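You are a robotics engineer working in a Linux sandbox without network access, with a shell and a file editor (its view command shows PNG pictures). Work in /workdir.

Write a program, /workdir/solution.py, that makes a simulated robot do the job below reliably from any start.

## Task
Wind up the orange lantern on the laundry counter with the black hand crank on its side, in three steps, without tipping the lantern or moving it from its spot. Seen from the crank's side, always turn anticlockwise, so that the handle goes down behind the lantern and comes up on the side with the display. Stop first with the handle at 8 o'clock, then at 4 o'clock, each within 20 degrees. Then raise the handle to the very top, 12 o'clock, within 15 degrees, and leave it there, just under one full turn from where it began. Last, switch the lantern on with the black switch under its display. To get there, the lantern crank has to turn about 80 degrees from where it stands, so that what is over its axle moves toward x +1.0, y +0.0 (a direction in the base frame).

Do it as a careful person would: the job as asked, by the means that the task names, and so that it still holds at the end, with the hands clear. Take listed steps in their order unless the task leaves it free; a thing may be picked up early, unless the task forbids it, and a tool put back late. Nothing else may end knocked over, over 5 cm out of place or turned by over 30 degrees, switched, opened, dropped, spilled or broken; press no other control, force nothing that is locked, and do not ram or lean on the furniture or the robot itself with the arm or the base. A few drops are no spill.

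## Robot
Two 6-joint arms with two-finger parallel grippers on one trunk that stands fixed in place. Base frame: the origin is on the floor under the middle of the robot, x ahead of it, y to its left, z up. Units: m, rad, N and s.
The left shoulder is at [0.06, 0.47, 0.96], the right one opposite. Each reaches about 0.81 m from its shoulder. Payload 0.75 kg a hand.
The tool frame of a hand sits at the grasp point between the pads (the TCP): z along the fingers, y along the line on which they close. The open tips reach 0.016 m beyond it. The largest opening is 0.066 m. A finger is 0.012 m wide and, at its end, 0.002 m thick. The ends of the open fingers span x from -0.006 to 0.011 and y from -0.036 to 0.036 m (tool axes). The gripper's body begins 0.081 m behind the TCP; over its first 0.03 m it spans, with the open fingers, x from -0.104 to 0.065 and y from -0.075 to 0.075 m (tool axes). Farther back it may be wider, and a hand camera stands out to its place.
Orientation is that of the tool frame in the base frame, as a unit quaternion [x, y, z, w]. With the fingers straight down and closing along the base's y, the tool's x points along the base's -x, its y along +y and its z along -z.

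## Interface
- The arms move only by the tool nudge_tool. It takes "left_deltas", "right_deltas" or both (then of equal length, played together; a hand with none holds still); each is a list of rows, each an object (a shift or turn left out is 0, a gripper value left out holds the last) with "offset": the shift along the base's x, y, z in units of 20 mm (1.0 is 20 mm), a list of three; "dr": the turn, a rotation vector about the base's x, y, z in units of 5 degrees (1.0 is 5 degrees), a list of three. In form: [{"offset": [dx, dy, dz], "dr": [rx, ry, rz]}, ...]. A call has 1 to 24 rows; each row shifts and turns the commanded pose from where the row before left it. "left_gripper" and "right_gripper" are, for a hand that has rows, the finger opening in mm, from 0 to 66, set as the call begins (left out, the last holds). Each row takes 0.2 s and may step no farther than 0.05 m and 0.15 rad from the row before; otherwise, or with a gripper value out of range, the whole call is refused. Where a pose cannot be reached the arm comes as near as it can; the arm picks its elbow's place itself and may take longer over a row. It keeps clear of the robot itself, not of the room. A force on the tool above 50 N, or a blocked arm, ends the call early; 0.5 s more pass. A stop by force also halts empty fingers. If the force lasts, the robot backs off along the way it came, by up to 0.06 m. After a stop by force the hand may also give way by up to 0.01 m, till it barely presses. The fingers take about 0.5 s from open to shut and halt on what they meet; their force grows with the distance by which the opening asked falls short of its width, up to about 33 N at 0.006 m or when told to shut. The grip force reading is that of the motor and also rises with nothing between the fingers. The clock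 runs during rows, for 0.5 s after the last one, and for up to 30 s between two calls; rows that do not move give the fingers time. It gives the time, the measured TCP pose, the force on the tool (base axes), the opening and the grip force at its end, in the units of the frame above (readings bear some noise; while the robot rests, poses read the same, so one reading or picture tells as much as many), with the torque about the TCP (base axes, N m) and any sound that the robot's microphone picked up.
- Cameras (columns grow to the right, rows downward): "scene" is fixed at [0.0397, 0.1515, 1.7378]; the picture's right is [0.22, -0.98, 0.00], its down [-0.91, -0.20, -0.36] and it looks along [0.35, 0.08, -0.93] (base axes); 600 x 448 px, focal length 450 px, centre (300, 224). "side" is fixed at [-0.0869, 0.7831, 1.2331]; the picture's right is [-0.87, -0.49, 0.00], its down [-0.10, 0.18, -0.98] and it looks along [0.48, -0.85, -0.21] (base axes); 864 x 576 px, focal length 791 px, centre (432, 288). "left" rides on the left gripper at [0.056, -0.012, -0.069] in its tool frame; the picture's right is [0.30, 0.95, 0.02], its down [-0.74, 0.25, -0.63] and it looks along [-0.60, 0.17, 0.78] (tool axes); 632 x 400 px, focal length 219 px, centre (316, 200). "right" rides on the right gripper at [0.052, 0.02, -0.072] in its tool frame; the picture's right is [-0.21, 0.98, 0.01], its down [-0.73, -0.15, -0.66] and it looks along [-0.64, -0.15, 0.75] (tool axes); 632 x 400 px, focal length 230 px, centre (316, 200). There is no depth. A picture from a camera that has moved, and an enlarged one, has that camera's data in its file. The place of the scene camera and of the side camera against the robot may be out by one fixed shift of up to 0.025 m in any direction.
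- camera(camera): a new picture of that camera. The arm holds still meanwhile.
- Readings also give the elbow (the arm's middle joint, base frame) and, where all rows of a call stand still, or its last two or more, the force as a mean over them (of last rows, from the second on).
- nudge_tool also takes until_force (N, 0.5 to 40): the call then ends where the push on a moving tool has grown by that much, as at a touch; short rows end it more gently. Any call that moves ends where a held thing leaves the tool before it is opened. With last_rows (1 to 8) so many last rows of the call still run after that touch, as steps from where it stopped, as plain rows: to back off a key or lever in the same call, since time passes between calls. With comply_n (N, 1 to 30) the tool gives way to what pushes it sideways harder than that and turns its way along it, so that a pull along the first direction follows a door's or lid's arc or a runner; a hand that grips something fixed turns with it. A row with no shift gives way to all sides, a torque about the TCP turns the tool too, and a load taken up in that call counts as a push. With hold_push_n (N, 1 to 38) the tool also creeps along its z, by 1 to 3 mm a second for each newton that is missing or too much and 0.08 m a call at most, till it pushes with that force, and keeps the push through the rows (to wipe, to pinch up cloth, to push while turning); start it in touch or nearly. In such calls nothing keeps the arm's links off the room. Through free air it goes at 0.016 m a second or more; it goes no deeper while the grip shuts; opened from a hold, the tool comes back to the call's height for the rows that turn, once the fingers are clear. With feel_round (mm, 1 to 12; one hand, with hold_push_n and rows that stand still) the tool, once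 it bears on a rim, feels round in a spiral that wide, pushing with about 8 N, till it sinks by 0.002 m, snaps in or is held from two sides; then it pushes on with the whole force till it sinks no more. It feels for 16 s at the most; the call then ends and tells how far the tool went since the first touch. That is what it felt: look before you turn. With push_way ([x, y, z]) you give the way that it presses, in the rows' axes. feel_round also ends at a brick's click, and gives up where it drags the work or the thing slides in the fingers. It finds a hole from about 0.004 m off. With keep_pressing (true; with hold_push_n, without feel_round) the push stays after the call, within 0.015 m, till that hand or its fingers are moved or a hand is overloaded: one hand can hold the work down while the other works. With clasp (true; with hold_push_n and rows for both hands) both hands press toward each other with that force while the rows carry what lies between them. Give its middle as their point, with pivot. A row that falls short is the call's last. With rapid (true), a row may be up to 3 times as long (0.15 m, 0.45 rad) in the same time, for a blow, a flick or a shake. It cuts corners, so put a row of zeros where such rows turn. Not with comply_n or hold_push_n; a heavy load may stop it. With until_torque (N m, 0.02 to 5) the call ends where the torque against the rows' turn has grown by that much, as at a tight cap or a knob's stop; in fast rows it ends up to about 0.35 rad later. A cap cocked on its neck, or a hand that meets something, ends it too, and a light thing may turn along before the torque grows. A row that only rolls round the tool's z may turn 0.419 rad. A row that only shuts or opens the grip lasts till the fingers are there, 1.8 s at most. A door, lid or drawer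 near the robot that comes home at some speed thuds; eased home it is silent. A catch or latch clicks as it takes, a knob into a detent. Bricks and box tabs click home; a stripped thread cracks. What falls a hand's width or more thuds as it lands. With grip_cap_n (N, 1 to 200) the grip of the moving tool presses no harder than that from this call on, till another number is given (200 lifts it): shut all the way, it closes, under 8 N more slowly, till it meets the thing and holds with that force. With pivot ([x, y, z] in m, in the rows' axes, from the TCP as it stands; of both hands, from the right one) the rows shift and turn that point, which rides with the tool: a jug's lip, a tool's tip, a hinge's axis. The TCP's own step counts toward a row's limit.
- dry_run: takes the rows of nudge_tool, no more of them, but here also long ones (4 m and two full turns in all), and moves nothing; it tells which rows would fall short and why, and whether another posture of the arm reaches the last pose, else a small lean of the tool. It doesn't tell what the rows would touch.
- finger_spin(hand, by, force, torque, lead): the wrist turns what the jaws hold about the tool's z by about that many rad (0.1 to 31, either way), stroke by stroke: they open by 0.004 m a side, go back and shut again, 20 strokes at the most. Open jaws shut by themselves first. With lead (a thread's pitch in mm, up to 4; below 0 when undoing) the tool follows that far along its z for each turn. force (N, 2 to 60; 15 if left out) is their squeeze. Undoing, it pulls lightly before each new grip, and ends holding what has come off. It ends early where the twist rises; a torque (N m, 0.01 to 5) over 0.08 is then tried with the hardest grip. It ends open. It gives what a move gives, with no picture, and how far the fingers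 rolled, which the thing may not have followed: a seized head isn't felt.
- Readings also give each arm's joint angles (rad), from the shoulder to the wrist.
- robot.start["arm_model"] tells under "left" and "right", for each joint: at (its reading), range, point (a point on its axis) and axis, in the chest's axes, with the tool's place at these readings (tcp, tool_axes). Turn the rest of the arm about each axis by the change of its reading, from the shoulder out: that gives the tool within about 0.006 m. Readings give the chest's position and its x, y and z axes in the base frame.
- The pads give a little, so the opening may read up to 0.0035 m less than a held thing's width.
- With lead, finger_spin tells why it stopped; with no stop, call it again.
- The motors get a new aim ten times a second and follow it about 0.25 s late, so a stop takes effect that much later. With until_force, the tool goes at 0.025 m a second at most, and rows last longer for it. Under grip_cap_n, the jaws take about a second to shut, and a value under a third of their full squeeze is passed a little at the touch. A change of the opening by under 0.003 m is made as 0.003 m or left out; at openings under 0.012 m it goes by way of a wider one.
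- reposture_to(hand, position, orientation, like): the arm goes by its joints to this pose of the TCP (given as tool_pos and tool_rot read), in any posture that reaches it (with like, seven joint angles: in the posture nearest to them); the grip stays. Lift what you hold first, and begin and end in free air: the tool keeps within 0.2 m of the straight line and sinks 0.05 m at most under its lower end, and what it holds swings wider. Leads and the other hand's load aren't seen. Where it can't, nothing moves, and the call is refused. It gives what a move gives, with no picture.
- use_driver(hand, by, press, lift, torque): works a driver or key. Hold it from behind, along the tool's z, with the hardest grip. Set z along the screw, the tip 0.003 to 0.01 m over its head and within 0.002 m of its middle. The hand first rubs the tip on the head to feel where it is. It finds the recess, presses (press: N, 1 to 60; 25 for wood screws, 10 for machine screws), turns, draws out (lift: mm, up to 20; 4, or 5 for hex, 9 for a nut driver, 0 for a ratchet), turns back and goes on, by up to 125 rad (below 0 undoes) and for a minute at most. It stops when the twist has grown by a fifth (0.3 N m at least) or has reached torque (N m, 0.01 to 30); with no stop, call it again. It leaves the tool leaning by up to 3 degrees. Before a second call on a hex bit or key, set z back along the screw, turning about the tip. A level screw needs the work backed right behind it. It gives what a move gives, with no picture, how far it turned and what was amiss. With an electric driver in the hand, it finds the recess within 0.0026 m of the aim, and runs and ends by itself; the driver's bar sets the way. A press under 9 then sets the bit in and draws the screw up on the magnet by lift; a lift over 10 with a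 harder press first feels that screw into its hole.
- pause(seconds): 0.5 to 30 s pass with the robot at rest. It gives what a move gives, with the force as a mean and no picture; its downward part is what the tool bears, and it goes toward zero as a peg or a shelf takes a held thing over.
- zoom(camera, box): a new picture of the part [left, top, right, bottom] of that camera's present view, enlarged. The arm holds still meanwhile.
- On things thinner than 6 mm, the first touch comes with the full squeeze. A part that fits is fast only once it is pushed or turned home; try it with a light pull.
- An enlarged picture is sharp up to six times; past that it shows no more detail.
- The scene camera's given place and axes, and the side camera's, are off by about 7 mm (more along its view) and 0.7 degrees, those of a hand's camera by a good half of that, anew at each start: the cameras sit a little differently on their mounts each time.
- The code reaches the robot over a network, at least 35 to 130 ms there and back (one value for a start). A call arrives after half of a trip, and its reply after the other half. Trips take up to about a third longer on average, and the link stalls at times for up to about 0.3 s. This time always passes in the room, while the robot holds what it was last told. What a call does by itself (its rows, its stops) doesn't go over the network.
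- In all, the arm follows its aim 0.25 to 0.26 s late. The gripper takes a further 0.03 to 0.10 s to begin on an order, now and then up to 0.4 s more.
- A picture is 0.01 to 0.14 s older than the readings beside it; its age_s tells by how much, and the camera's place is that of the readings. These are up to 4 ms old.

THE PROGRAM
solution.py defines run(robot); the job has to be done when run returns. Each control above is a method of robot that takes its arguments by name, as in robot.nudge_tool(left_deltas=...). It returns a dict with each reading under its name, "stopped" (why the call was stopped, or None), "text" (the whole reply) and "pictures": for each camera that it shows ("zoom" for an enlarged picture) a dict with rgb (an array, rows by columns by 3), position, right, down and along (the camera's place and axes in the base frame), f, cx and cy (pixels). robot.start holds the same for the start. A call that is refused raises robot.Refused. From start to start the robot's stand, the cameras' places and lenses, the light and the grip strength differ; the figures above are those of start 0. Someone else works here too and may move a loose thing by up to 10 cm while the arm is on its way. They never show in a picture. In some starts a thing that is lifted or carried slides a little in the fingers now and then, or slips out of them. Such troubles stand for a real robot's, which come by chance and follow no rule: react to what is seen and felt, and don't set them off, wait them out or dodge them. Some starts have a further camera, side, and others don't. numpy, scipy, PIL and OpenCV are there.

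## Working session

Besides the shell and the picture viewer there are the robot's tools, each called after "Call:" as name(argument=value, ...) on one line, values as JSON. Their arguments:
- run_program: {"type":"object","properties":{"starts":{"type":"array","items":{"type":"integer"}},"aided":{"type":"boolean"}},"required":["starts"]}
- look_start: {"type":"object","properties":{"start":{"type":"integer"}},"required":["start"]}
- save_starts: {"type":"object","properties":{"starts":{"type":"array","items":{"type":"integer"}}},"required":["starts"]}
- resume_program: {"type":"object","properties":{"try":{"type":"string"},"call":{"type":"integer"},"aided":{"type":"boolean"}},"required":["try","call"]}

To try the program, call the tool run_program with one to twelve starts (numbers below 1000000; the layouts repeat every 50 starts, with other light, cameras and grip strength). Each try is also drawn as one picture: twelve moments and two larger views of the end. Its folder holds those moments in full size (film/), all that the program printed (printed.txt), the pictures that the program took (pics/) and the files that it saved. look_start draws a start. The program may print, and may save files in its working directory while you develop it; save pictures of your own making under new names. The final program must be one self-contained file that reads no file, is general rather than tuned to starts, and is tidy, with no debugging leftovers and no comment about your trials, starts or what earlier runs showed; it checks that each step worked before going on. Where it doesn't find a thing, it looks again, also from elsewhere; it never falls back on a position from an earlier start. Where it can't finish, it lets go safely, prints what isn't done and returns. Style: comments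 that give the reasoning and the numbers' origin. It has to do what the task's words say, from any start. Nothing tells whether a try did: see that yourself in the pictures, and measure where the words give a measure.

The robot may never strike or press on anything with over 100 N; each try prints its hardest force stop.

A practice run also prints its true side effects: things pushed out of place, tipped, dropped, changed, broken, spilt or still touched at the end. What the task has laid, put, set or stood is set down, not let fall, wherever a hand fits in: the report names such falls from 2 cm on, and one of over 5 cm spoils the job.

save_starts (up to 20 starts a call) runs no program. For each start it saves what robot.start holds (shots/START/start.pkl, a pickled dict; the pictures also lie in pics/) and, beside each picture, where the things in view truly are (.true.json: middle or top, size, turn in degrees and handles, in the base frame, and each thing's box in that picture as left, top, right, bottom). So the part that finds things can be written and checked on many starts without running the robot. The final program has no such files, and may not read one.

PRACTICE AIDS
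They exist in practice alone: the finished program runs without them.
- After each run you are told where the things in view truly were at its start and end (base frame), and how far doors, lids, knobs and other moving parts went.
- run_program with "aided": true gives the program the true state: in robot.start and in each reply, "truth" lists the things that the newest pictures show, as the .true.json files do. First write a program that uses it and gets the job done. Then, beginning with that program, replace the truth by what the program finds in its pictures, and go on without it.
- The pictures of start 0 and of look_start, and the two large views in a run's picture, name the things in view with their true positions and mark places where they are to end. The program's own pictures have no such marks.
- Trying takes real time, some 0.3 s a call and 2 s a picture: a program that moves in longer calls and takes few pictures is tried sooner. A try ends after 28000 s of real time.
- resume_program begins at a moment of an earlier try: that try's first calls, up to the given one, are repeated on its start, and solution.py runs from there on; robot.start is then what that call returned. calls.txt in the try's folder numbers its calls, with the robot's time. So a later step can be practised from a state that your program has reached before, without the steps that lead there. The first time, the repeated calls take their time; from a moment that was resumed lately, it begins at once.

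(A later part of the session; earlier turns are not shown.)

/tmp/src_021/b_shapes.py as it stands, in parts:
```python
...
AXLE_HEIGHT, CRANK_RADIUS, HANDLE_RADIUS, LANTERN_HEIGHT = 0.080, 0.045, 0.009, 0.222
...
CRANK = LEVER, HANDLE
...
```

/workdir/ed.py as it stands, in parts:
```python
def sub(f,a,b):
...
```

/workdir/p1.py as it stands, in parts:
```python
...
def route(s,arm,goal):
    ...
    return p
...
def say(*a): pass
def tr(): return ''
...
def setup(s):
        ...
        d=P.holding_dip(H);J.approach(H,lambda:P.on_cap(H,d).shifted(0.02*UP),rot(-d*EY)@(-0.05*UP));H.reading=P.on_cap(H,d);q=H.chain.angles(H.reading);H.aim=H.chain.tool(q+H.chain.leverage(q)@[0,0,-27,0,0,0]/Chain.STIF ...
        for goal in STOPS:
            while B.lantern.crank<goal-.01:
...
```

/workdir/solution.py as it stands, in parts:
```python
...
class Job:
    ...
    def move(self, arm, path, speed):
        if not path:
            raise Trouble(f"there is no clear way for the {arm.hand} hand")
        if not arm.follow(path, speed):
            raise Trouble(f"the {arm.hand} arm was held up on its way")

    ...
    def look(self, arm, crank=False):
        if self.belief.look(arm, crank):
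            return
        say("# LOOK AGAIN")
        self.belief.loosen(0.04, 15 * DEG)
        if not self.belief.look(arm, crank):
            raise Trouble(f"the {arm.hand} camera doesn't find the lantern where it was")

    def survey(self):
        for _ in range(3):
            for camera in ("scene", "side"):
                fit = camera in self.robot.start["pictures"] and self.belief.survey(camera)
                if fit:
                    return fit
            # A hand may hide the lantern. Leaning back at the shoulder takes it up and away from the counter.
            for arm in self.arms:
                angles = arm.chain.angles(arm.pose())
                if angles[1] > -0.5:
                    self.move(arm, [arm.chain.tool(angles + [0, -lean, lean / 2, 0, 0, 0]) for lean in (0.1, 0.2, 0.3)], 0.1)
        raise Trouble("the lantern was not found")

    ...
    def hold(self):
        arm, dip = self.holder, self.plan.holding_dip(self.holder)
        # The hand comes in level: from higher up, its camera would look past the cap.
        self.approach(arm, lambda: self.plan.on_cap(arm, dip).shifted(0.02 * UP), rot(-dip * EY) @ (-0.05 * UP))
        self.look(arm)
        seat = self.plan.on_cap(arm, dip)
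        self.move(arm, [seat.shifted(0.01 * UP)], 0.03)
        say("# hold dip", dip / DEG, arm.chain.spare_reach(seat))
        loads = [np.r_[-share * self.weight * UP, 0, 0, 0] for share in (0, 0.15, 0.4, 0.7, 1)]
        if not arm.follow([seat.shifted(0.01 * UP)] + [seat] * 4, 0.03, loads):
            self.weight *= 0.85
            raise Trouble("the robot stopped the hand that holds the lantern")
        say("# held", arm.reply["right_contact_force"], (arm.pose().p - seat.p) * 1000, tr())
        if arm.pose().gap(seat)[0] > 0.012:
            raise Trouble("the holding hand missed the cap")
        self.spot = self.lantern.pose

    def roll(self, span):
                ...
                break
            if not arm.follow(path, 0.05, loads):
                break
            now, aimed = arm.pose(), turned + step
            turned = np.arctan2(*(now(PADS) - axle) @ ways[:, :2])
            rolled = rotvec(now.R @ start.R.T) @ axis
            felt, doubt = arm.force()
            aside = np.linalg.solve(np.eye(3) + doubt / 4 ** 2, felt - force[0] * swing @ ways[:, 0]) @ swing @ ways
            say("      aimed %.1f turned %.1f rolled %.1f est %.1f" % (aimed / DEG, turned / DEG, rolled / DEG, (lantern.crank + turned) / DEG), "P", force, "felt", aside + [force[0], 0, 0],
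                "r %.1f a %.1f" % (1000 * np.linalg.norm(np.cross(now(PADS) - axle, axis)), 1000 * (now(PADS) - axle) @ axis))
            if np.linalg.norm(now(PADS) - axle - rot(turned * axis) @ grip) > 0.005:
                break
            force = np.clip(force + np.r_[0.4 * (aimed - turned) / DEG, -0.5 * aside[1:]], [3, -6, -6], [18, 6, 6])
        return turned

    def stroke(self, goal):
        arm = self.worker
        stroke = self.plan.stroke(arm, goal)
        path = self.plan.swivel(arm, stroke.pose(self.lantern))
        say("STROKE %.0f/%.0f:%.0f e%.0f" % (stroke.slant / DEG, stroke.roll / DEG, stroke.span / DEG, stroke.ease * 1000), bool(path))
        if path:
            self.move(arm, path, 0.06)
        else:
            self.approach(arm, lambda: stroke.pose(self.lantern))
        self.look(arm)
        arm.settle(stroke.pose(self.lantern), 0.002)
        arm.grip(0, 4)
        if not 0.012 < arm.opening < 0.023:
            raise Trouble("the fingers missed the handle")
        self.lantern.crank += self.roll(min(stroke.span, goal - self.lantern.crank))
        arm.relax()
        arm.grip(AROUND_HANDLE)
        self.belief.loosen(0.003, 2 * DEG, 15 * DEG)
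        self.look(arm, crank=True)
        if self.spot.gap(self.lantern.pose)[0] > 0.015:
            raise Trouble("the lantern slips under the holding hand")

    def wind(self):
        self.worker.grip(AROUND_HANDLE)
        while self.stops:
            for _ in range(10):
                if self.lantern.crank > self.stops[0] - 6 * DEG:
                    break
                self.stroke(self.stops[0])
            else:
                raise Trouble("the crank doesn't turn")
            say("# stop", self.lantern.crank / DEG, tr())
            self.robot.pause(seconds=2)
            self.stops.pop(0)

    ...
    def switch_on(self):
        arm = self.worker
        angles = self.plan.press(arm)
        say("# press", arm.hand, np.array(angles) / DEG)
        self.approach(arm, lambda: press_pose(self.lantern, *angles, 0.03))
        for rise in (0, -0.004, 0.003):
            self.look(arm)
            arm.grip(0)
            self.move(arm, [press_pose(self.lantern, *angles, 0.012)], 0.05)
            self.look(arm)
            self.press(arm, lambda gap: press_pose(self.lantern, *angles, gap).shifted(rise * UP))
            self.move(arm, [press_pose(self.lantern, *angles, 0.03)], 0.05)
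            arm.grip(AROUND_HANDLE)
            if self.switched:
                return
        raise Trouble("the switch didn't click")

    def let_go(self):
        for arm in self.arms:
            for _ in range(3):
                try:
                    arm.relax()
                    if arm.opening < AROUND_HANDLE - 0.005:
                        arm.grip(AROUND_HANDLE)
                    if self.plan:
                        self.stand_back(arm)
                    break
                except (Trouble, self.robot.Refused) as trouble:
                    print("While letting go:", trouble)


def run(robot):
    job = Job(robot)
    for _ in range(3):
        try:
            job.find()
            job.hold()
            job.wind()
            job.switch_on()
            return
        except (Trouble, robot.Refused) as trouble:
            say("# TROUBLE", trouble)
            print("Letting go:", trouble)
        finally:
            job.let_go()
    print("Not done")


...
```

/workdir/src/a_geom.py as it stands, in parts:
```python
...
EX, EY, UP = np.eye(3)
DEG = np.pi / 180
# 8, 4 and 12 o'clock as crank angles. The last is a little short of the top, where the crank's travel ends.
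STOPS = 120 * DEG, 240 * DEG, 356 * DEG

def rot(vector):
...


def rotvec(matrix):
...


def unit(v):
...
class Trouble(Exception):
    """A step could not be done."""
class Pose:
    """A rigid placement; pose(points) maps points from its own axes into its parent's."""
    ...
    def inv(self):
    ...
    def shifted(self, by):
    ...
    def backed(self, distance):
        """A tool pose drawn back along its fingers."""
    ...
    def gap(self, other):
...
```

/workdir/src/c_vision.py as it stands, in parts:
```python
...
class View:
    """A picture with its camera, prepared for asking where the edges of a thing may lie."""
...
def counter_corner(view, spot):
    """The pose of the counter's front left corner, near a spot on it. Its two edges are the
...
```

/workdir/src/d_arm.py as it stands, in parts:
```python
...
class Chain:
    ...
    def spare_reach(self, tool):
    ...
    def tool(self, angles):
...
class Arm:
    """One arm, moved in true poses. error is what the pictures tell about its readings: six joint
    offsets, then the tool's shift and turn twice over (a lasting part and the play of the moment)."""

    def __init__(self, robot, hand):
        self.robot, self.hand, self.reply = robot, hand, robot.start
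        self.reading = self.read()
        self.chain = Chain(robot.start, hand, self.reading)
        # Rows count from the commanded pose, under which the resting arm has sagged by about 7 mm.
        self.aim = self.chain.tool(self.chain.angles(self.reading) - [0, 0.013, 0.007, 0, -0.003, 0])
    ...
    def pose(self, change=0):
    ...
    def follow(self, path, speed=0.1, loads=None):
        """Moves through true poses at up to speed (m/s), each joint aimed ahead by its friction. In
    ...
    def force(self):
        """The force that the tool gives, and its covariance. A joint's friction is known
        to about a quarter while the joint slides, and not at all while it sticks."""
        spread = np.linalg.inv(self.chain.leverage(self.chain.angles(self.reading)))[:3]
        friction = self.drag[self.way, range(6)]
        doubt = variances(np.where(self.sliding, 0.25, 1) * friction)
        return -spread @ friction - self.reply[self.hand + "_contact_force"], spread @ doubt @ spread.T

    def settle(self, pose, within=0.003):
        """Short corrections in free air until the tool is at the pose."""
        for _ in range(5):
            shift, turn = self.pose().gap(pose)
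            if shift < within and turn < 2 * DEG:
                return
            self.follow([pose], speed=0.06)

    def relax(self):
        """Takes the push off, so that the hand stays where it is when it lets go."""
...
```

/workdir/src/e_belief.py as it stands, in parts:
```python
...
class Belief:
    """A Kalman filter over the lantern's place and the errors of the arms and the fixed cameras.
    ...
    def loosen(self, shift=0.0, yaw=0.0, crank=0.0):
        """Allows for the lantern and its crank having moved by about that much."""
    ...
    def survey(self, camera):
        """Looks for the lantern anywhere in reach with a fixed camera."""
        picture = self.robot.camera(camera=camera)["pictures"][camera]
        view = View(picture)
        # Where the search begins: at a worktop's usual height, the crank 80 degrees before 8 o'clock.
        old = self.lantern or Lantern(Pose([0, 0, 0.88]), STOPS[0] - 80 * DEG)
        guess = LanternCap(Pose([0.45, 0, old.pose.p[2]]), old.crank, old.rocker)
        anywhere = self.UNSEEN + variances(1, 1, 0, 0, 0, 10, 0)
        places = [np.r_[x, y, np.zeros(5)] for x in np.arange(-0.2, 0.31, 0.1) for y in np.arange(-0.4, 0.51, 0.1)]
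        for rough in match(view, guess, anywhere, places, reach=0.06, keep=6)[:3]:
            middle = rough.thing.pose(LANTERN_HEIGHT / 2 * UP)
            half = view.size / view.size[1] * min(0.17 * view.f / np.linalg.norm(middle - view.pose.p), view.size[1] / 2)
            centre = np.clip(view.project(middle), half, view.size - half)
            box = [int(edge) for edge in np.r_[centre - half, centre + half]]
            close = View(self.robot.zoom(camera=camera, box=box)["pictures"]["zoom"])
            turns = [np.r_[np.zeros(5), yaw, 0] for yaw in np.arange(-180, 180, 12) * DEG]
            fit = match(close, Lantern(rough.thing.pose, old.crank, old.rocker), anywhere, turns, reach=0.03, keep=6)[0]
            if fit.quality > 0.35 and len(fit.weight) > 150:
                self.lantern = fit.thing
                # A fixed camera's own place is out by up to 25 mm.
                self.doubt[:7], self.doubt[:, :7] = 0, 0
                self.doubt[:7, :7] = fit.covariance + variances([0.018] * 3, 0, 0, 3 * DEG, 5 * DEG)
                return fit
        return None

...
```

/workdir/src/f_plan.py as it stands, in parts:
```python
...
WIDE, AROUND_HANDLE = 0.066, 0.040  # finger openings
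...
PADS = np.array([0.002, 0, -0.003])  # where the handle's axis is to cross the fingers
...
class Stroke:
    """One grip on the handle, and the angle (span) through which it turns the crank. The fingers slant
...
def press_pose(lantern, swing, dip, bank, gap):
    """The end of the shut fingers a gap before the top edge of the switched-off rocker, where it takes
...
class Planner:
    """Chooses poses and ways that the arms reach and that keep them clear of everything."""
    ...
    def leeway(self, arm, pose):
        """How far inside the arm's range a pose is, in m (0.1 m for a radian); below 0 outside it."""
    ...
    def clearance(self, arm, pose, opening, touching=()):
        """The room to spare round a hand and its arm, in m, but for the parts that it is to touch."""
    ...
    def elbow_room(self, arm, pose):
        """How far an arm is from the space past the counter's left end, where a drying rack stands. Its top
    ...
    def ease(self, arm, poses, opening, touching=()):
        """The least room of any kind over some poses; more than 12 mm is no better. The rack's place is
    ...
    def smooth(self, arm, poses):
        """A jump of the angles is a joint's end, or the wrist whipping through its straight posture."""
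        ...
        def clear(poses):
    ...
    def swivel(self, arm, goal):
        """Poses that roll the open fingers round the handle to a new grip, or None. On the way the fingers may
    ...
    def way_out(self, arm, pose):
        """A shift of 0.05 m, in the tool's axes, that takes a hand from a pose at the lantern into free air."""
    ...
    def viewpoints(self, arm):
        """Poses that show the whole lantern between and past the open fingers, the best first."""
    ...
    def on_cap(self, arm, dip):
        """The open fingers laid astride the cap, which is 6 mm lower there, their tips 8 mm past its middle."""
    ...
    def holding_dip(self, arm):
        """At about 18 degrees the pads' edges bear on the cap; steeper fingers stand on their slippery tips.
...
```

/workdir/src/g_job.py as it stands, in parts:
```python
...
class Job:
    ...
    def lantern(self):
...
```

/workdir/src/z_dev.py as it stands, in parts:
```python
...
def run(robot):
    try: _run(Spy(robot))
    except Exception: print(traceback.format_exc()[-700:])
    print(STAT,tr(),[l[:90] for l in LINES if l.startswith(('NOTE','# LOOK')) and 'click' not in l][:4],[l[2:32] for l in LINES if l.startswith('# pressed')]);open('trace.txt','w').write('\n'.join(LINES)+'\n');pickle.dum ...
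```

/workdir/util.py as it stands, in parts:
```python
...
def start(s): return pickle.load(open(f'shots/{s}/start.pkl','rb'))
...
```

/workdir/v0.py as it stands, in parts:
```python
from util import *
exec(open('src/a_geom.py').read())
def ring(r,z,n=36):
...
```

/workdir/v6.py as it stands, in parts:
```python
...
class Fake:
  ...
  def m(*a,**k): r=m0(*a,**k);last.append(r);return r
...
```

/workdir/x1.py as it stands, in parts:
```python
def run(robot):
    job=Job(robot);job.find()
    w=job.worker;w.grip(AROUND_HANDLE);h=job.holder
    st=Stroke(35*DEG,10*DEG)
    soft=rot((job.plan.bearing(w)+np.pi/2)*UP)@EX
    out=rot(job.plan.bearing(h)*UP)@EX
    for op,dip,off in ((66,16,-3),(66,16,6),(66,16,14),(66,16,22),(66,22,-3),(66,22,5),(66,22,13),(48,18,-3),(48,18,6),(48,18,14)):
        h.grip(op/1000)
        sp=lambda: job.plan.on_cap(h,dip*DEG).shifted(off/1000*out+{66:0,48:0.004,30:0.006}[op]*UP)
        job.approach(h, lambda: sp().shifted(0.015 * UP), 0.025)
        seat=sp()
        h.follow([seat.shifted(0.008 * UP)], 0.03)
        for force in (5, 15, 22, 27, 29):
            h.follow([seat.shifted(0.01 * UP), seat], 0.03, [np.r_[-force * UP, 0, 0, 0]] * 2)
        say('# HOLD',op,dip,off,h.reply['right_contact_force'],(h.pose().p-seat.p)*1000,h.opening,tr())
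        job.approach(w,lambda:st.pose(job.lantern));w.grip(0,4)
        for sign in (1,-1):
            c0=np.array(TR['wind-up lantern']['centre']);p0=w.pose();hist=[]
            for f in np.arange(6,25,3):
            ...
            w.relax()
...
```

```bash
cd /workdir && cat > k6.py <<'E'
from p1 import *
s=int(sys.argv[1]);r,J,B,P=setup(s);L=J.worker;H=J.holder;H.reading=P.on_cap(H,P.holding_dip(H));r.start['left_opening']=0.04
for back,out in ((0.006,0.002),(0.010,0.004)):
  for c in map(int,sys.argv[2:]):
    B.lantern.crank=c*DEG;print('crank',c,'back',back,' roll 30..110')
    for sl in range(46,86,4):
        row=''
        for ro in range(30,111,4):
            p=Stroke(sl*DEG,ro*DEG).pose(B.lantern).backed(back).shifted(out*B.lantern.pose.R[:,1])
            v=[L.chain.spare_reach(p)-0.004,P.leeway(L,p)+1e-6,P.clearance(L,p,0.04,CRANK),P.elbow_room(L,p)/2];k=int(np.argmin(v));m=v[k]*1000
            row+=' %s%-2d'%('RJCK'[k],min(m,99)) if m>=0 else ' %s%-2d'%('rjck'[k],-m) if m>-8 else ' .  '
        if row.strip(' .'): print('%2d'%sl,row)
E
python k6.py 13 90 110 130 150
```

```text
crank 90 back 0.006  roll 30..110
62  .   .   .   .   .   .   .   .   .   .   j4  k1  j5  .   k2  c5  .   .   .   .   .  
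66  .   .   .   .   .   .   .   .   .   R0  k0  k1  .   k1  k1  c5  .   .   .   .   .  
70  .   .   .   .   .   .   .   .   R0  C0  K1  j0  .   K0  c0  c5  .   .   .   .   .  
74  .   .   .   .   .   .   .   .   c3  c3  c1  j5  j2  K3  c1  c5  .   .   .   .   .  
78  .   .   .   .   .   .   .   .   .   .   c6  .   c0  C1  c2  .   .   .   .   .   .  
82  .   .   .   .   .   .   .   .   .   .   .   .   c6  c4  c3  .   .   .   .   .   .  
crank 110 back 0.006  roll 30..110
58  .   .   .   .   .   .   .   .   .   .   .   .   j7  .   .   .   .   .   .   .   .  
62  .   .   .   .   .   .   .   .   .   .   j1  k1  .   .   .   .   .   .   .   .   .  
66  .   .   .   .   .   .   .   .   j3  k0  k1  j3  .   .   .   .   .   .   .   .   .  
70  .   .   .   .   .   .   .   c4  c3  C0  K1  .   c4  .   .   .   .   .   .   .   .  
74  .   .   .   .   .   .   .   .   c7  c3  C0  .   c3  .   .   .   .   .   .   .   .  
78  .   .   .   .   .   .   .   .   .   c7  c3  .   c3  .   .   .   .   .   .   .   .  
82  .   .   .   .   .   .   .   .   .   .   .   c6  c3  .   .   .   .   .   .   .   .  
crank 130 back 0.006  roll 30..110
58  .   .   .   .   .   .   .   .   .   .   j5  c6  .   .   .   .   .   .   .   .   .  
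62  .   .   .   .   .   .   .   .   j4  k2  k3  .   .   .   .   .   .   .   .   .   .  
66  .   .   .   .   .   .   .   j1  k0  k1  c2  .   .   .   .   .   .   .   .   .   .  
70  .   .   .   .   .   .   c6  c1  K1  K1  c2  .   .   .   .   .   .   .   .   .   .  
74  .   .   .   .   .   .   .   c4  C0  C4  j4  .   .   .   .   .   .   .   .   .   .  
78  .   .   .   .   .   .   .   .   c4  C0  j7  .   .   .   .   .   .   .   .   .   .  
82  .   .   .   .   .   .   .   .   .   c5  .   .   .   .   .   .   .   .   .   .   .  
crank 150 back 0.006  roll 30..110
54  .   .   .   .   .   .   .   .   .   .   j5  c7  .   .   .   .   .   .   .   .   .  
58  .   .   .   .   .   .   .   .   k3  k5  k5  .   .   .   .   .   .   .   .   .   .  
62  .   .   .   .   .   .   j7  k2  k3  k4  j5  .   .   .   .   .   .   .   .   .   .  
66  .   .   .   .   .   .   k0  k1  k1  k0  .   .   .   .   .   .   .   .   .   .   .  
70  .   .   .   .   .   c0  K1  K1  K2  C2  .   .   .   .   .   .   .   .   .   .   .  
74  .   .   .   .   .   c3  C1  K4  K5  c0  .   .   .   .   .   .   .   .   .   .   .  
78  .   .   .   .   .   c7  c2  C2  C4  c3  .   .   .   .   .   .   .   .   .   .   .  
82  .   .   .   .   .   .   c6  c1  C1  c5  .   .   .   .   .   .   .   .   .   .   .  
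crank 90 back 0.01  roll 30..110
58  .   .   .   .   .   .   .   .   .   .   .   .   j6  .   j7  j7  .   .   .   .   .  
62  .   .   .   .   .   .   .   .   .   .   k1  k3  .   .   k3  c5  .   .   .   .   .  
66  .   .   .   .   .   .   .   .   .   k0  k1  k2  .   k2  k2  c5  .   .   .   .   .  
70  .   .   .   .   .   .   .   j6  K1  K0  K0  j3  .   K0  K0  c5  .   .   .   .   .  
74  .   .   .   .   .   .   .   c4  c0  c0  C2  .   j0  K3  c0  c5  .   .   .   .   .  
78  .   .   .   .   .   .   .   .   c5  c4  c2  .   C2  C5  c1  c5  .   .   .   .   .  
82  .   .   .   .   .   .   .   .   .   .   c7  .   c2  c0  c2  .   .   .   .   .   .  
crank 110 back 0.01  roll 30..110
58  .   .   .   .   .   .   .   .   .   .   .   j7  j5  .   .   .   .   .   .   .   .  
62  .   .   .   .   .   .   .   .   .   j4  k2  k3  .   .   .   .   .   .   .   .   .  
66  .   .   .   .   .   .   .   .   r0  k1  k2  j6  .   .   .   .   .   .   .   .   .  
70  .   .   .   .   .   .   .   r1  C0  K0  K0  .   c1  .   .   .   .   .   .   .   .  
74  .   .   .   .   .   .   c7  c4  c3  C0  K4  .   c2  .   .   .   .   .   .   .   .  
78  .   .   .   .   .   .   .   .   .   c4  c0  .   c2  .   .   .   .   .   .   .   .  
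82  .   .   .   .   .   .   .   .   .   .   c5  c2  c2  .   .   .   .   .   .   .   .  
crank 130 back 0.01  roll 30..110
58  .   .   .   .   .   .   .   .   .   .   k3  k4  .   .   .   .   .   .   .   .   .  
62  .   .   .   .   .   .   .   .   k1  k3  k4  .   .   .   .   .   .   .   .   .   .  
66  .   .   .   .   .   .   .   k0  k1  k2  k2  .   .   .   .   .   .   .   .   .   .  
70  .   .   .   .   .   .   c3  K0  K0  K1  j3  .   .   .   .   .   .   .   .   .   .  
74  .   .   .   .   .   c7  c6  c1  C3  K4  j7  .   .   .   .   .   .   .   .   .   .  
78  .   .   .   .   .   .   .   c5  c0  C3  .   .   .   .   .   .   .   .   .   .   .  
82  .   .   .   .   .   .   .   .   c5  c1  .   .   .   .   .   .   .   .   .   .   .  
crank 150 back 0.01  roll 30..110
54  .   .   .   .   .   .   .   .   .   j7  k6  j7  .   .   .   .   .   .   .   .   .  
58  .   .   .   .   .   .   .   j7  k5  k6  k7  .   .   .   .   .   .   .   .   .   .  
62  .   .   .   .   .   .   j3  k4  k4  k4  j6  .   .   .   .   .   .   .   .   .   .  
66  .   .   .   .   .   j5  k1  k1  k1  k0  .   c6  .   .   .   .   .   .   .   .   .  
70  .   .   .   .   r7  K1  K0  K1  K2  K2  .   .   .   .   .   .   .   .   .   .   .  
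74  .   .   .   .   c5  c0  K3  K5  K4  J2  .   .   .   .   .   .   .   .   .   .   .  
78  .   .   .   .   .   c4  C0  C6  K7  C2  c6  .   .   .   .   .   .   .   .   .   .  
82  .   .   .   .   .   .   c3  C1  C6  c1  .   .   .   .   .   .   .   .   .   .   .  
```

```bash
cd /workdir && cp -r src src_032 && cat > src/g_job.py <<'E'


# ---------------------------------------------------------------- the job

class Job:
    """The steps of the job. Each checks its result and raises Trouble if it has failed."""

    def __init__(self, robot):
        self.robot = robot
        # With the display toward the robot, the crank is on the left hand's side.
        self.worker, self.holder = self.arms = Arm(robot, "left"), Arm(robot, "right")
        self.belief = Belief(robot, {arm.hand: arm for arm in self.arms})
        self.plan, self.spot = None, None
        self.stops, self.switched = dict(STOPS), False
        # With the joints' friction on top, 27 N stays just under the 50 N at which the robot stops.
        self.weight = 27.0

    @property
    def lantern(self):
        return self.belief.lantern

    def move(self, arm, path, speed):
        if not path:
            raise Trouble(f"there is no clear way for the {arm.hand} hand")
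        if not arm.follow(path, speed):
            raise Trouble(f"the {arm.hand} arm was held up on its way")

    def draw_out(self, arm):
        pose = arm.pose()
        if self.plan.clearance(arm, pose, arm.opening) < 0.012:
            shift = self.plan.way_out(arm, pose)
            self.move(arm, [pose @ Pose(share * shift) for share in (0.2, 0.5, 1)], 0.06)

    def stand_back(self, arm):
        self.draw_out(arm)
        routes = (self.plan.route(arm, pose) for pose in self.plan.viewpoints(arm)[:3])
        self.move(arm, next(filter(None, routes), None), 0.15)

    def approach(self, arm, target, shift=None):
        """Brings a hand to target(), a pose at the lantern. It stops a shift short of it to look, and
        plans its way anew if the lantern is farther off than the arm's own error of 25 mm explains."""
        shift = self.plan.way_out(arm, target()) if shift is None else shift
        for _ in range(3):
            self.draw_out(arm)
            path = self.plan.route(arm, target() @ Pose(shift))
            if not path:
                self.stand_back(arm)
                path = self.plan.route(arm, target() @ Pose(shift))
            self.move(arm, path, 0.15)
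            self.look(arm)
            if arm.pose().gap(target() @ Pose(shift))[0] < 0.035:
                return self.move(arm, [target() @ Pose(share * shift) for share in (0.85, 0.6, 0.3, 0)], 0.06)
        raise Trouble("the lantern keeps moving")

    def look(self, arm, crank=False):
        """Finds the lantern with a hand's camera; the second picture allows for a move of 0.1 m."""
        if self.belief.look(arm, crank):
            return
        say("# LOOK AGAIN")
        self.belief.loosen(0.04, 15 * DEG)
        if not self.belief.look(arm, crank):
            raise Trouble(f"the {arm.hand} camera doesn't find the lantern where it was")

    def survey(self):
        for _ in range(3):
            for camera in ("scene", "side"):
                fit = camera in self.robot.start["pictures"] and self.belief.survey(camera)
                if fit:
                    return fit
            # A hand may hide the lantern. Leaning back at the shoulder takes it up and away from the counter.
            for arm in self.arms:
                angles = arm.chain.angles(arm.pose())
                if angles[1] > -0.5:
                    self.move(arm, [arm.chain.tool(angles + [0, -lean, lean / 2, 0, 0, 0]) for lean in (0.1, 0.2, 0.3)], 0.1)
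        raise Trouble("the lantern was not found")

    def find(self):
        """Finds the lantern and the counter from afar, then with each hand's camera from nearby."""
        fit = self.survey()
        self.plan = Planner(self.belief, counter_corner(View(self.robot.start["pictures"]["scene"]), fit.thing.pose.p))
        for arm in self.arms:
            self.stand_back(arm)
        fit = self.survey()
        self.look(self.worker, crank=True)
        self.look(self.holder)
        # The fixed camera misplaces the counter just as it has misplaced the lantern.
        self.plan.corner = self.plan.corner.shifted(self.lantern.pose.p - fit.thing.pose.p)

    def hold(self):
        """Presses the lantern onto the counter by its cap. It is too wide for the fingers
        anywhere, and the 10 N that the crank takes would tip it or push it away."""
        arm, dip = self.holder, self.plan.holding_dip(self.holder)
        # The hand comes in level: from higher up, its camera would look past the cap.
        self.approach(arm, lambda: self.plan.on_cap(arm, dip).shifted(0.02 * UP), rot(-dip * EY) @ (-0.05 * UP))
        self.look(arm)
        seat = self.plan.on_cap(arm, dip)
        self.move(arm, [seat.shifted(0.01 * UP)], 0.03)
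        say("# hold dip", dip / DEG, arm.chain.spare_reach(seat))
        load = np.r_[-self.weight * UP, 0, 0, 0]
        pressed = arm.follow([seat.shifted(0.01 * UP)] + [seat] * 4, 0.03, [share * load for share in (0, 0.15, 0.4, 0.7, 1)])
        # Where friction adds little to the reading, there is room to press up to a third harder.
        more = np.clip(1.4 - np.linalg.norm(arm.reply[arm.hand + "_contact_force"]) / self.weight, 0, 1 / 3)
        if not (pressed and arm.follow([seat] * 2, 0.03, [load, (1 + more) * load])):
            self.weight *= 0.85
            raise Trouble("the robot stopped the hand that holds the lantern")
        say("# held", more, arm.reply["right_contact_force"], (arm.pose().p - seat.p) * 1000, tr())
        if arm.pose().gap(seat)[0] > 0.012:  # with nothing under it, the hand would sink 40 mm
            raise Trouble("the holding hand missed the cap")
        self.spot = self.lantern.pose

    def roll(self, span):
        """Turns the crank by the gripped handle, 8 degrees a call, and tells how far it went. The arm is
        soft, so it is given a force: along the circle as much as keeps the handle going (0.4 N more
        for each degree that it trails), and across the circle what cancels any force felt there."""
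        arm, lantern = self.worker, self.lantern
        axle, axis, start = lantern.pose(AXLE_HEIGHT * UP), lantern.pose.R[:, 1], arm.pose()
        grip = start(PADS) - axle
        spoke = unit(grip - grip @ axis * axis)
        ways = np.column_stack([np.cross(axis, spoke), spoke, axis])
        # The crank takes about 0.7 N m: half from the pads' twist, half from 7 N at its radius.
        force, twist, turned, rolled = np.array([7.0, 0, 0]), 0.35, 0.0, 0.0
        for _ in range(int(span / (5 * DEG)) + 4):
            step = min(8 * DEG, span - turned)
            path, loads = [], []
            for more in np.linspace(0, step, 4):
                R, swing = rot((rolled + 1.05 * more) * axis) @ start.R, rot((turned + more) * axis)
                path.append(Pose(axle + swing @ grip - R @ PADS, R))
                loads.append(np.r_[swing @ ways @ force, twist * axis])
            if step < 2 * DEG or not self.plan.smooth(arm, path):
                break
            # Pads that slip let the hand roll on beyond the plan, so its room is checked as it goes.
            if turned and self.plan.ease(arm, path[1:], arm.opening, CRANK) < -0.003:
                break
            if not arm.follow(path, 0.05, loads):
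                break
            now, aimed = arm.pose(), turned + step
            turned = np.arctan2(*(now(PADS) - axle) @ ways[:, :2])
            rolled = rotvec(now.R @ start.R.T) @ axis
            felt, doubt = arm.force()
            aside = np.linalg.solve(np.eye(3) + doubt / 4 ** 2, felt - force[0] * swing @ ways[:, 0]) @ swing @ ways
            say("      aimed %.1f turned %.1f rolled %.1f est %.1f" % (aimed / DEG, turned / DEG, rolled / DEG, (lantern.crank + turned) / DEG), "P", force, "felt", aside + [force[0], 0, 0], "r %.1f a %.1f" % (1000 * np.linalg.norm(np.cross(now(PADS) - axle, axis)), 1000 * (now(PADS) - axle) @ axis))
            if np.linalg.norm(now(PADS) - axle - rot(turned * axis) @ grip) > 0.005:
                break  # off the circle: the grip or the lantern slides
            force = np.clip(force + np.r_[0.4 * (aimed - turned) / DEG, -0.5 * aside[1:]], [3, -6, -6], [18, 6, 6])
        return turned

    def stroke(self, goal):
        """Grips the handle, turns it toward a crank angle, lets go and looks where it is."""
        arm = self.worker
        stroke = self.plan.stroke(arm, goal)
        path = self.plan.swivel(arm, stroke.pose(self.lantern))
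        say("STROKE %.0f/%.0f:%.0f e%.0f" % (stroke.slant / DEG, stroke.roll / DEG, stroke.span / DEG, stroke.ease * 1000), bool(path))
        if path:
            self.move(arm, path, 0.06)
        else:
            self.approach(arm, lambda: stroke.pose(self.lantern))
        self.look(arm)
        arm.settle(stroke.pose(self.lantern))
        arm.grip(0, 4)
        if not 0.012 < arm.opening < 0.023:  # the handle is 18 mm thick, and the pads give
            raise Trouble("the fingers missed the handle")
        self.lantern.crank += self.roll(min(stroke.span, goal - self.lantern.crank))
        arm.relax()
        arm.grip(AROUND_HANDLE)
        self.belief.loosen(0.003, 2 * DEG, 15 * DEG)
        self.look(arm, crank=True)
        if self.spot.gap(self.lantern.pose)[0] > 0.015:  # a finger would come off the cap
            raise Trouble("the lantern slips under the holding hand")

    def wind(self):
        """Brings the handle to each stop that is left, to within 6 degrees by the pictures, and rests there."""
        self.worker.grip(AROUND_HANDLE)
        for hour, goal in list(self.stops.items()):
            strokes = 0
            while self.lantern.crank < goal - 6 * DEG:
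                if strokes == 10:
                    raise Trouble("the crank doesn't turn")
                self.stroke(goal)
                strokes += 1
            say("# stop", self.lantern.crank / DEG, tr())
            self.robot.pause(seconds=2)
            del self.stops[hour]

    def press(self, arm, target):
        """Presses the switch 3 N harder at a time, until it clicks or the fingers have gone past the
        rocker's travel of 5 mm. A stretched arm rides up as it pushes, so it is pressed down in turn."""
        inward, down = self.lantern.pose.R[:, 0], 0.0
        arm.settle(target(0.007))
        arm.sounds = ""
        for push in range(0, 19, 3):
            moved = arm.follow([target(0.007), target(-0.004)], 0.02, [np.r_[push * inward - down * UP, 0, 0, 0]] * 2)
            if "click" in arm.sounds or not moved or (arm.pose().p - target(-0.007).p) @ inward > 0:
                break
            down = np.clip(down + 400 * (arm.pose().p - target(0).p)[2], -4, 6)
        say("# pressed", push, self.lantern.pose.inv()(arm.pose()([0, 0, 0.0155])) * 1000, tr())
        arm.follow([target(0.004), target(0.012)], 0.04)
        self.switched = "click" in arm.sounds
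        self.belief.loosen(0.003, 2 * DEG)

    def switch_on(self):
        """Tips the rocker over with the shut fingers; with no click, it tries a little lower and higher."""
        arm = self.worker
        angles = self.plan.press(arm)
        say("# press", arm.hand, np.array(angles) / DEG)
        self.approach(arm, lambda: press_pose(self.lantern, *angles, 0.03))
        for rise in (0, -0.004, 0.003):
            self.look(arm)
            arm.grip(0)
            self.move(arm, [press_pose(self.lantern, *angles, 0.012)], 0.05)
            self.look(arm)
            self.press(arm, lambda gap: press_pose(self.lantern, *angles, gap).shifted(rise * UP))
            self.move(arm, [press_pose(self.lantern, *angles, 0.03)], 0.05)
            arm.grip(AROUND_HANDLE)
            if self.switched:
                return
        raise Trouble("the switch didn't click")

    def let_go(self):
        """Takes both hands clear, the holding one last."""
        for arm in self.arms:
            for _ in range(3):
                try:
                    arm.relax()
                    if arm.opening < AROUND_HANDLE - 0.005:
                        arm.grip(AROUND_HANDLE)
                    if self.plan:
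                        self.stand_back(arm)
                    break
                except (Trouble, self.robot.Refused) as trouble:
                    print("While letting go:", trouble)

    def undone(self):
        """What is left to do, by the steps' checks and a last look with the hands clear."""
        left = [f"winding the handle to {hour} o'clock" for hour in self.stops]
        if not left:
            self.belief.loosen(0.003, 2 * DEG, 15 * DEG)
            if not self.belief.look(self.worker, crank=True) or abs(self.lantern.crank - 360 * DEG) > 15 * DEG:
                left.append("making sure that the handle has stayed at 12 o'clock")
        return left + ([] if self.switched else ["switching the lantern on"])


def run(robot):
    job = Job(robot)
    # After a failed step, a fresh look and a fresh hold go on from where the crank stands.
    for _ in range(4):
        try:
            job.find()
            job.hold()
            job.wind()
            job.switch_on()
        except (Trouble, robot.Refused) as trouble:
            say("# TROUBLE", trouble)
            print("Letting go:", trouble)
        finally:
            job.let_go()
        if job.switched:
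            break
    for step in job.undone():
        print("Not done:", step)
E
cat > e1.py <<'E'
from ed import *
sub('a_geom.py','STOPS = 120 * DEG, 240 * DEG, 356 * DEG','STOPS = {8: 120 * DEG, 4: 240 * DEG, 12: 356 * DEG}')
sub('e_belief.py','STOPS[0]','STOPS[8]')
sub('d_arm.py','def settle(self, pose, within=0.003):','def settle(self, pose):')
sub('d_arm.py','shift < within and','shift < 0.002 and')
E
python e1.py; sed -i 's/for goal in STOPS:/for goal in STOPS.values():/' p1.py; ./mk.sh
```

```text
(no output)
```

Call:
run_program(starts=[9,7,17,18,19,21], aided=true)

```text
start 9: the program ran to its end; ended at 346 s after 200 calls; force stops 0; side effects: none; picture: runs/033_start9/film.png
truly, at the start (base frame, m): lantern crank middle [0.525, 0.051, 0.982], turned to 40.0 degrees (shut 0.0, open 360.0); lantern switch middle [0.455, -0.011, 0.921], turned to -10.0 degrees (shut -10.0, open 10.0); wind-up lantern middle [0.504, -0.01, 0.987], turned -89.0 degrees; canvas shoe middle [0.471, -0.35, 0.913], turned -3.0 degrees; hand towel middle [0.557, 0.474, 0.938], its own corners [[0.385, 0.451, 0.82], [0.707, 0.463, 0.809], [0.719, 0.479, 0.841], [0.403, 0.497, 0.821]], 12% lying open; shoe dryer button middle [0.573, -0.388, 0.896], slid to -0.0 (shut 0.0, open 0.003)
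truly, at the end (base frame, m): lantern crank middle [0.499, 0.049, 0.99], turned to 350.7 degrees (shut 0.0, open 360.0); lantern switch middle [0.456, -0.013, 0.921], turned to 10.0 degrees (shut -10.0, open 10.0); wind-up lantern middle [0.506, -0.012, 0.987], turned -89.0 degrees; canvas shoe middle [0.471, -0.35, 0.913], turned -3.0 degrees; shoe dryer button middle [0.573, -0.388, 0.896], slid to -0.0 (shut 0.0, open 0.003); tea towel middle [0.693, 0.391, 1.19], its own corners [[0.549, 0.387, 1.087], [0.822, 0.375, 1.096], [0.831, 0.404, 1.089], [0.559, 0.407, 1.098]], 12% lying open; shoe dryer middle [0.74, -0.277, 0.946], turned -90.0 degrees
truly, parts that move: lantern crank turns from 0 (shut) to 360 (open) degrees: 40 at the start, 39.7 to 350.7 on the way, 350.7 at the end; lantern switch turns from -10 (shut) to 10 (open) degrees: -10 at the start, -10 to 10 on the way, 10 at the end; shoe dryer button slides from 0 (shut) to 3 (open) mm: -0 at the start, -0 to -0 on the way, -0 at the end; sewing drawer slides from 0 (shut) to 390 (open) mm: 0 at the start, 0 to 0 on the way, 0 at the end
{'tilt': 0, 'back': 0.4, 'top': 350.7, 'shift': 7, 'yaw': 5.0, 't': 346.2} || crank 350.7 sw 10.0 d[ 2 -2] yaw +0 tilt 0 [] ['pressed 0 [-53.3  -0.9  58. ] ']

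start 7: the program ran to its end; ended at 298 s after 176 calls; force stops 1, the hardest at 50 N; side effects: none; picture: runs/033_start7/film.png
truly, at the start (base frame, m): lantern crank middle [0.446, 0.126, 0.996], turned to 40.0 degrees (shut 0.0, open 360.0); lantern switch middle [0.453, 0.032, 0.935], turned to -10.0 degrees (shut -10.0, open 10.0); wind-up lantern middle [0.483, 0.072, 1.001], turned -36.0 degrees; canvas shoe middle [0.461, -0.284, 0.927], turned -1.0 degrees; hand towel middle [0.521, 0.542, 0.951], its own corners [[0.35, 0.514, 0.834], [0.672, 0.536, 0.823], [0.683, 0.552, 0.855], [0.367, 0.561, 0.835]], 12% lying open
truly, at the end (base frame, m): lantern crank middle [0.43, 0.103, 1.004], turned to 356.5 degrees (shut 0.0, open 360.0); lantern switch middle [0.453, 0.03, 0.935], turned to 10.0 degrees (shut -10.0, open 10.0); wind-up lantern middle [0.481, 0.071, 1.001], turned -34.0 degrees; canvas shoe middle [0.461, -0.284, 0.927], turned -1.0 degrees; tea towel middle [0.66, 0.463, 1.204], its own corners [[0.516, 0.455, 1.101], [0.79, 0.451, 1.11], [0.798, 0.481, 1.102], [0.526, 0.475, 1.112]], 12% lying open; hand towel middle [0.521, 0.542, 0.951], its own corners [[0.35, 0.514, 0.834], [0.672, 0.536, 0.823], [0.683, 0.552, 0.855], [0.367, 0.561, 0.835]], 12% lying open
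truly, parts that move: lantern crank turns from 0 (shut) to 360 (open) degrees: 40 at the start, 40 to 356.5 on the way, 356.5 at the end; lantern switch turns from -10 (shut) to 10 (open) degrees: -10 at the start, -10 to 10 on the way, 10 at the end; shoe dryer button slides from 0 (shut) to 3 (open) mm: -0 at the start, -0 to -0 on the way, -0 at the end; sewing drawer slides from 0 (shut) to 390 (open) mm: 62.7 at the start, 62.7 to 62.7 on the way, 62.7 at the end; tweezers arm turns from 0 (shut) to 3 (open) degrees: -0 at the start, -0 to -0 on the way, -0 at the end
Letting go: the robot stopped the hand that holds the lantern
Letting go: the right arm was held up on its way
{'tilt': 0, 'back': 0.5, 'top': 356.5, 'shift': 2, 'yaw': 2.0, 't': 297.6} || crank 356.5 sw 10.0 d[-2 -1] yaw +2 tilt 0 ['NOTE stopped in row 5 (right hand): the force on the tool passed its limit at 50 N (the re'] ['pressed 15 [-53.    0.2  61.9]']

start 17: the program ran to its end; ended at 247 s after 136 calls; force stops 0; side effects: none; picture: runs/033_start17/film.png
truly, at the start (base frame, m): lantern crank middle [0.455, 0.142, 0.986], turned to 40.0 degrees (shut 0.0, open 360.0); lantern switch middle [0.362, 0.154, 0.925], turned to -10.0 degrees (shut -10.0, open 10.0); left loafer middle [0.455, -0.577, 0.917], turned 8.0 degrees; wind-up lantern middle [0.395, 0.117, 0.991], turned -137.0 degrees; canvas shoe middle [0.392, -0.231, 0.917], turned 1.0 degrees; shoe dryer button middle [0.496, -0.262, 0.9], slid to -0.0 (shut 0.0, open 0.003); right loafer middle [0.736, -0.467, 0.917], turned -84.0 degrees; tea towel middle [0.568, 0.523, 1.194], its own corners [[0.424, 0.51, 1.091], [0.698, 0.515, 1.1], [0.705, 0.544, 1.092], [0.433, 0.53, 1.102]], 12%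 lying open; hand towel middle [0.427, 0.597, 0.941], its own corners [[0.257, 0.563, 0.824], [0.578, 0.595, 0.813], [0.589, 0.612, 0.845], [0.272, 0.611, 0.825]], 12% lying open; bead scoop middle [0.441, -0.827, 0.901], turned 179.0 degrees; shoe polisher middle [0.739, -0.788, 0.99], turned -86.0 degrees
truly, at the end (base frame, m): lantern crank middle [0.44, 0.16, 0.994], turned to 354.6 degrees (shut 0.0, open 360.0); lantern switch middle [0.364, 0.153, 0.925], turned to 10.0 degrees (shut -10.0, open 10.0); wind-up lantern middle [0.397, 0.116, 0.991], turned -138.0 degrees; canvas shoe middle [0.392, -0.231, 0.917], turned 1.0 degrees; shoe dryer button middle [0.496, -0.262, 0.9], slid to -0.0 (shut 0.0, open 0.003); tea towel middle [0.568, 0.523, 1.194], its own corners [[0.424, 0.51, 1.091], [0.698, 0.515, 1.1], [0.705, 0.544, 1.092], [0.433, 0.53, 1.102]], 12% lying open; hand towel middle [0.427, 0.597, 0.941], its own corners [[0.257, 0.563, 0.824], [0.578, 0.595, 0.813], [0.589, 0.612, 0.845], [0.272, 0.611, 0.825]], 12% lying open; shoe dryer middle [0.656, -0.142, 0.95], turned -86.0 degrees
truly, parts that move: lantern crank turns from 0 (shut) to 360 (open) degrees: 40 at the start, 40 to 354.6 on the way, 354.6 at the end; lantern switch turns from -10 (shut) to 10 (open) degrees: -10 at the start, -10 to 10 on the way, 10 at the end; shoe dryer button slides from 0 (shut) to 3 (open) mm: -0 at the start, -0 to -0 on the way, -0 at the end; sewing drawer slides from 0 (shut) to 390 (open) mm: 0 at the start, 0 to 0 on the way, 0 at the end
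{'tilt': 0, 'back': 0.2, 'top': 354.6, 'shift': 3, 'yaw': 1.0, 't': 247.3} || crank 354.6 sw 10.0 d[ 2 -1] yaw -1 tilt 0 [] ['pressed 0 [-51.6   1.1  58.1] ']

start 18: the program ran to its end; ended at 218 s after 132 calls; force stops 0; side effects: none; picture: runs/033_start18/film.png
truly, at the start (base frame, m): lantern crank middle [0.418, 0.114, 0.992], turned to 40.0 degrees (shut 0.0, open 360.0); lantern switch middle [0.419, 0.02, 0.93], turned to -10.0 degrees (shut -10.0, open 10.0); wind-up lantern middle [0.45, 0.058, 0.996], turned -40.0 degrees; canvas shoe middle [0.425, -0.281, 0.922], turned 0.0 degrees; hand towel middle [0.478, 0.547, 0.947], its own corners [[0.308, 0.516, 0.829], [0.629, 0.541, 0.819], [0.641, 0.558, 0.851], [0.324, 0.564, 0.83]], 12% lying open; tea towel middle [0.618, 0.469, 1.199], its own corners [[0.474, 0.459, 1.096], [0.748, 0.458, 1.105], [0.755, 0.487, 1.098], [0.484, 0.479, 1.107]], 12% lying open
truly, at the end (base frame, m): lantern crank middle [0.403, 0.095, 0.999], turned to 355.7 degrees (shut 0.0, open 360.0); lantern switch middle [0.419, 0.02, 0.931], turned to 10.0 degrees (shut -10.0, open 10.0); wind-up lantern middle [0.451, 0.058, 0.996], turned -40.0 degrees; canvas shoe middle [0.425, -0.281, 0.922], turned 0.0 degrees; shoe dryer button middle [0.528, -0.315, 0.905], slid to -0.0 (shut 0.0, open 0.003); tea towel middle [0.618, 0.469, 1.199], its own corners [[0.474, 0.459, 1.096], [0.748, 0.458, 1.105], [0.755, 0.487, 1.098], [0.484, 0.479, 1.107]], 12% lying open; shoe dryer middle [0.691, -0.197, 0.955], turned -87.0 degrees; hand towel middle [0.478, 0.547, 0.947], its own corners [[0.308, 0.516, 0.829], [0.629, 0.541, 0.819], [0.641, 0.558, 0.851], [0.324, 0.564, 0.83]], 12%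 lying open
truly, parts that move: lantern crank turns from 0 (shut) to 360 (open) degrees: 40 at the start, 40 to 355.8 on the way, 355.7 at the end; lantern switch turns from -10 (shut) to 10 (open) degrees: -10 at the start, -10 to 10 on the way, 10 at the end; shoe dryer button slides from 0 (shut) to 3 (open) mm: -0 at the start, -0 to -0 on the way, -0 at the end; sewing drawer slides from 0 (shut) to 390 (open) mm: 55 at the start, 55 to 55 on the way, 55 at the end
{'tilt': 0, 'back': 0.2, 'top': 355.8, 'shift': 1, 'yaw': 1.0, 't': 217.8} || crank 355.7 sw 10.0 d[1 0] yaw +0 tilt 0 [] ['pressed 12 [-52.1  -0.2  66.7]']

start 19: the program ran to its end; ended at 192 s after 110 calls; force stops 0; side effects: none; picture: runs/033_start19/film.png
truly, at the start (base frame, m): lantern crank middle [0.471, 0.084, 0.994], turned to 40.0 degrees (shut 0.0, open 360.0); lantern switch middle [0.393, 0.032, 0.933], turned to -10.0 degrees (shut -10.0, open 10.0); wind-up lantern middle [0.442, 0.026, 0.999], turned -97.0 degrees; canvas shoe middle [0.383, -0.309, 0.925], turned -8.0 degrees; shoe dryer button middle [0.481, -0.356, 0.908], slid to -0.0 (shut 0.0, open 0.003); hand towel middle [0.538, 0.505, 0.95], its own corners [[0.365, 0.496, 0.832], [0.687, 0.481, 0.821], [0.7, 0.496, 0.853], [0.387, 0.541, 0.833]], 12% lying open
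truly, at the end (base frame, m): lantern crank middle [0.446, 0.088, 1.002], turned to 355.4 degrees (shut 0.0, open 360.0); lantern switch middle [0.393, 0.033, 0.933], turned to 10.0 degrees (shut -10.0, open 10.0); wind-up lantern middle [0.442, 0.027, 0.999], turned -97.0 degrees; canvas shoe middle [0.383, -0.309, 0.925], turned -8.0 degrees; tea towel middle [0.667, 0.411, 1.202], its own corners [[0.523, 0.419, 1.099], [0.794, 0.384, 1.108], [0.805, 0.412, 1.101], [0.535, 0.437, 1.11]], 12% lying open; hand towel middle [0.538, 0.505, 0.95], its own corners [[0.365, 0.496, 0.832], [0.687, 0.481, 0.821], [0.7, 0.496, 0.853], [0.387, 0.541, 0.833]], 12% lying open; shoe dryer middle [0.657, -0.259, 0.958], turned -95.0 degrees
truly, parts that move: lantern crank turns from 0 (shut) to 360 (open) degrees: 40 at the start, 40 to 355.4 on the way, 355.4 at the end; lantern switch turns from -10 (shut) to 10 (open) degrees: -10 at the start, -10 to 10 on the way, 10 at the end; shoe dryer button slides from 0 (shut) to 3 (open) mm: -0 at the start, -0 to -0 on the way, -0 at the end; sewing drawer slides from 0 (shut) to 390 (open) mm: 69.3 at the start, 69.3 to 69.3 on the way, 69.3 at the end
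{'tilt': 0, 'back': 0.1, 'top': 355.4, 'shift': 1, 'yaw': 0, 't': 191.6} || crank 355.4 sw 10.0 d[0 1] yaw +0 tilt 0 [] ['pressed 0 [-53.4  -2.6  59. ] ']

start 21: the program ran to its end; ended at 180 s after 103 calls; force stops 0; side effects: none; picture: runs/033_start21/film.png
truly, at the start (base frame, m): lantern crank middle [0.504, 0.115, 0.977], turned to 40.0 degrees (shut 0.0, open 360.0); lantern switch middle [0.429, 0.058, 0.916], turned to -10.0 degrees (shut -10.0, open 10.0); wind-up lantern middle [0.479, 0.056, 0.982], turned -93.0 degrees; canvas shoe middle [0.417, -0.282, 0.908], turned -6.0 degrees; hand towel middle [0.556, 0.535, 0.933], its own corners [[0.383, 0.523, 0.815], [0.706, 0.515, 0.805], [0.719, 0.53, 0.836], [0.404, 0.568, 0.816]], 12% lying open; shoe dryer button middle [0.516, -0.326, 0.891], slid to -0.0 (shut 0.0, open 0.003); tea towel middle [0.687, 0.444, 1.185], its own corners [[0.543, 0.449, 1.082], [0.815, 0.419, 1.091], [0.825, 0.448, 1.084], [0.554, 0.468, 1.093]], 12% lying open
truly, at the end (base frame, m): lantern crank middle [0.479, 0.116, 0.985], turned to 356.5 degrees (shut 0.0, open 360.0); lantern switch middle [0.429, 0.058, 0.917], turned to 10.0 degrees (shut -10.0, open 10.0); wind-up lantern middle [0.478, 0.055, 0.982], turned -93.0 degrees; canvas shoe middle [0.417, -0.282, 0.908], turned -6.0 degrees; shoe dryer button middle [0.516, -0.326, 0.891], slid to -0.0 (shut 0.0, open 0.003); tea towel middle [0.687, 0.444, 1.185], its own corners [[0.543, 0.449, 1.082], [0.815, 0.419, 1.091], [0.825, 0.448, 1.084], [0.554, 0.468, 1.093]], 12% lying open; hand towel middle [0.556, 0.535, 0.933], its own corners [[0.383, 0.523, 0.815], [0.706, 0.515, 0.805], [0.719, 0.53, 0.836], [0.404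, 0.568, 0.816]], 12% lying open; shoe dryer middle [0.69, -0.226, 0.941], turned -93.0 degrees
truly, parts that move: lantern crank turns from 0 (shut) to 360 (open) degrees: 40 at the start, 40 to 356.6 on the way, 356.5 at the end; lantern switch turns from -10 (shut) to 10 (open) degrees: -10 at the start, -10 to 10 on the way, 10 at the end; shoe dryer button slides from 0 (shut) to 3 (open) mm: -0 at the start, -0 to -0 on the way, -0 at the end; sewing drawer slides from 0 (shut) to 390 (open) mm: 0 at the start, 0 to 0 on the way, 0 at the end
{'tilt': 0, 'back': 1.2, 'top': 356.6, 'shift': 1, 'yaw': 0, 't': 179.8} || crank 356.5 sw 10.0 d[-1 -1] yaw +0 tilt 0 [] ['pressed 0 [-52.8   0.3  58.2] ']
```

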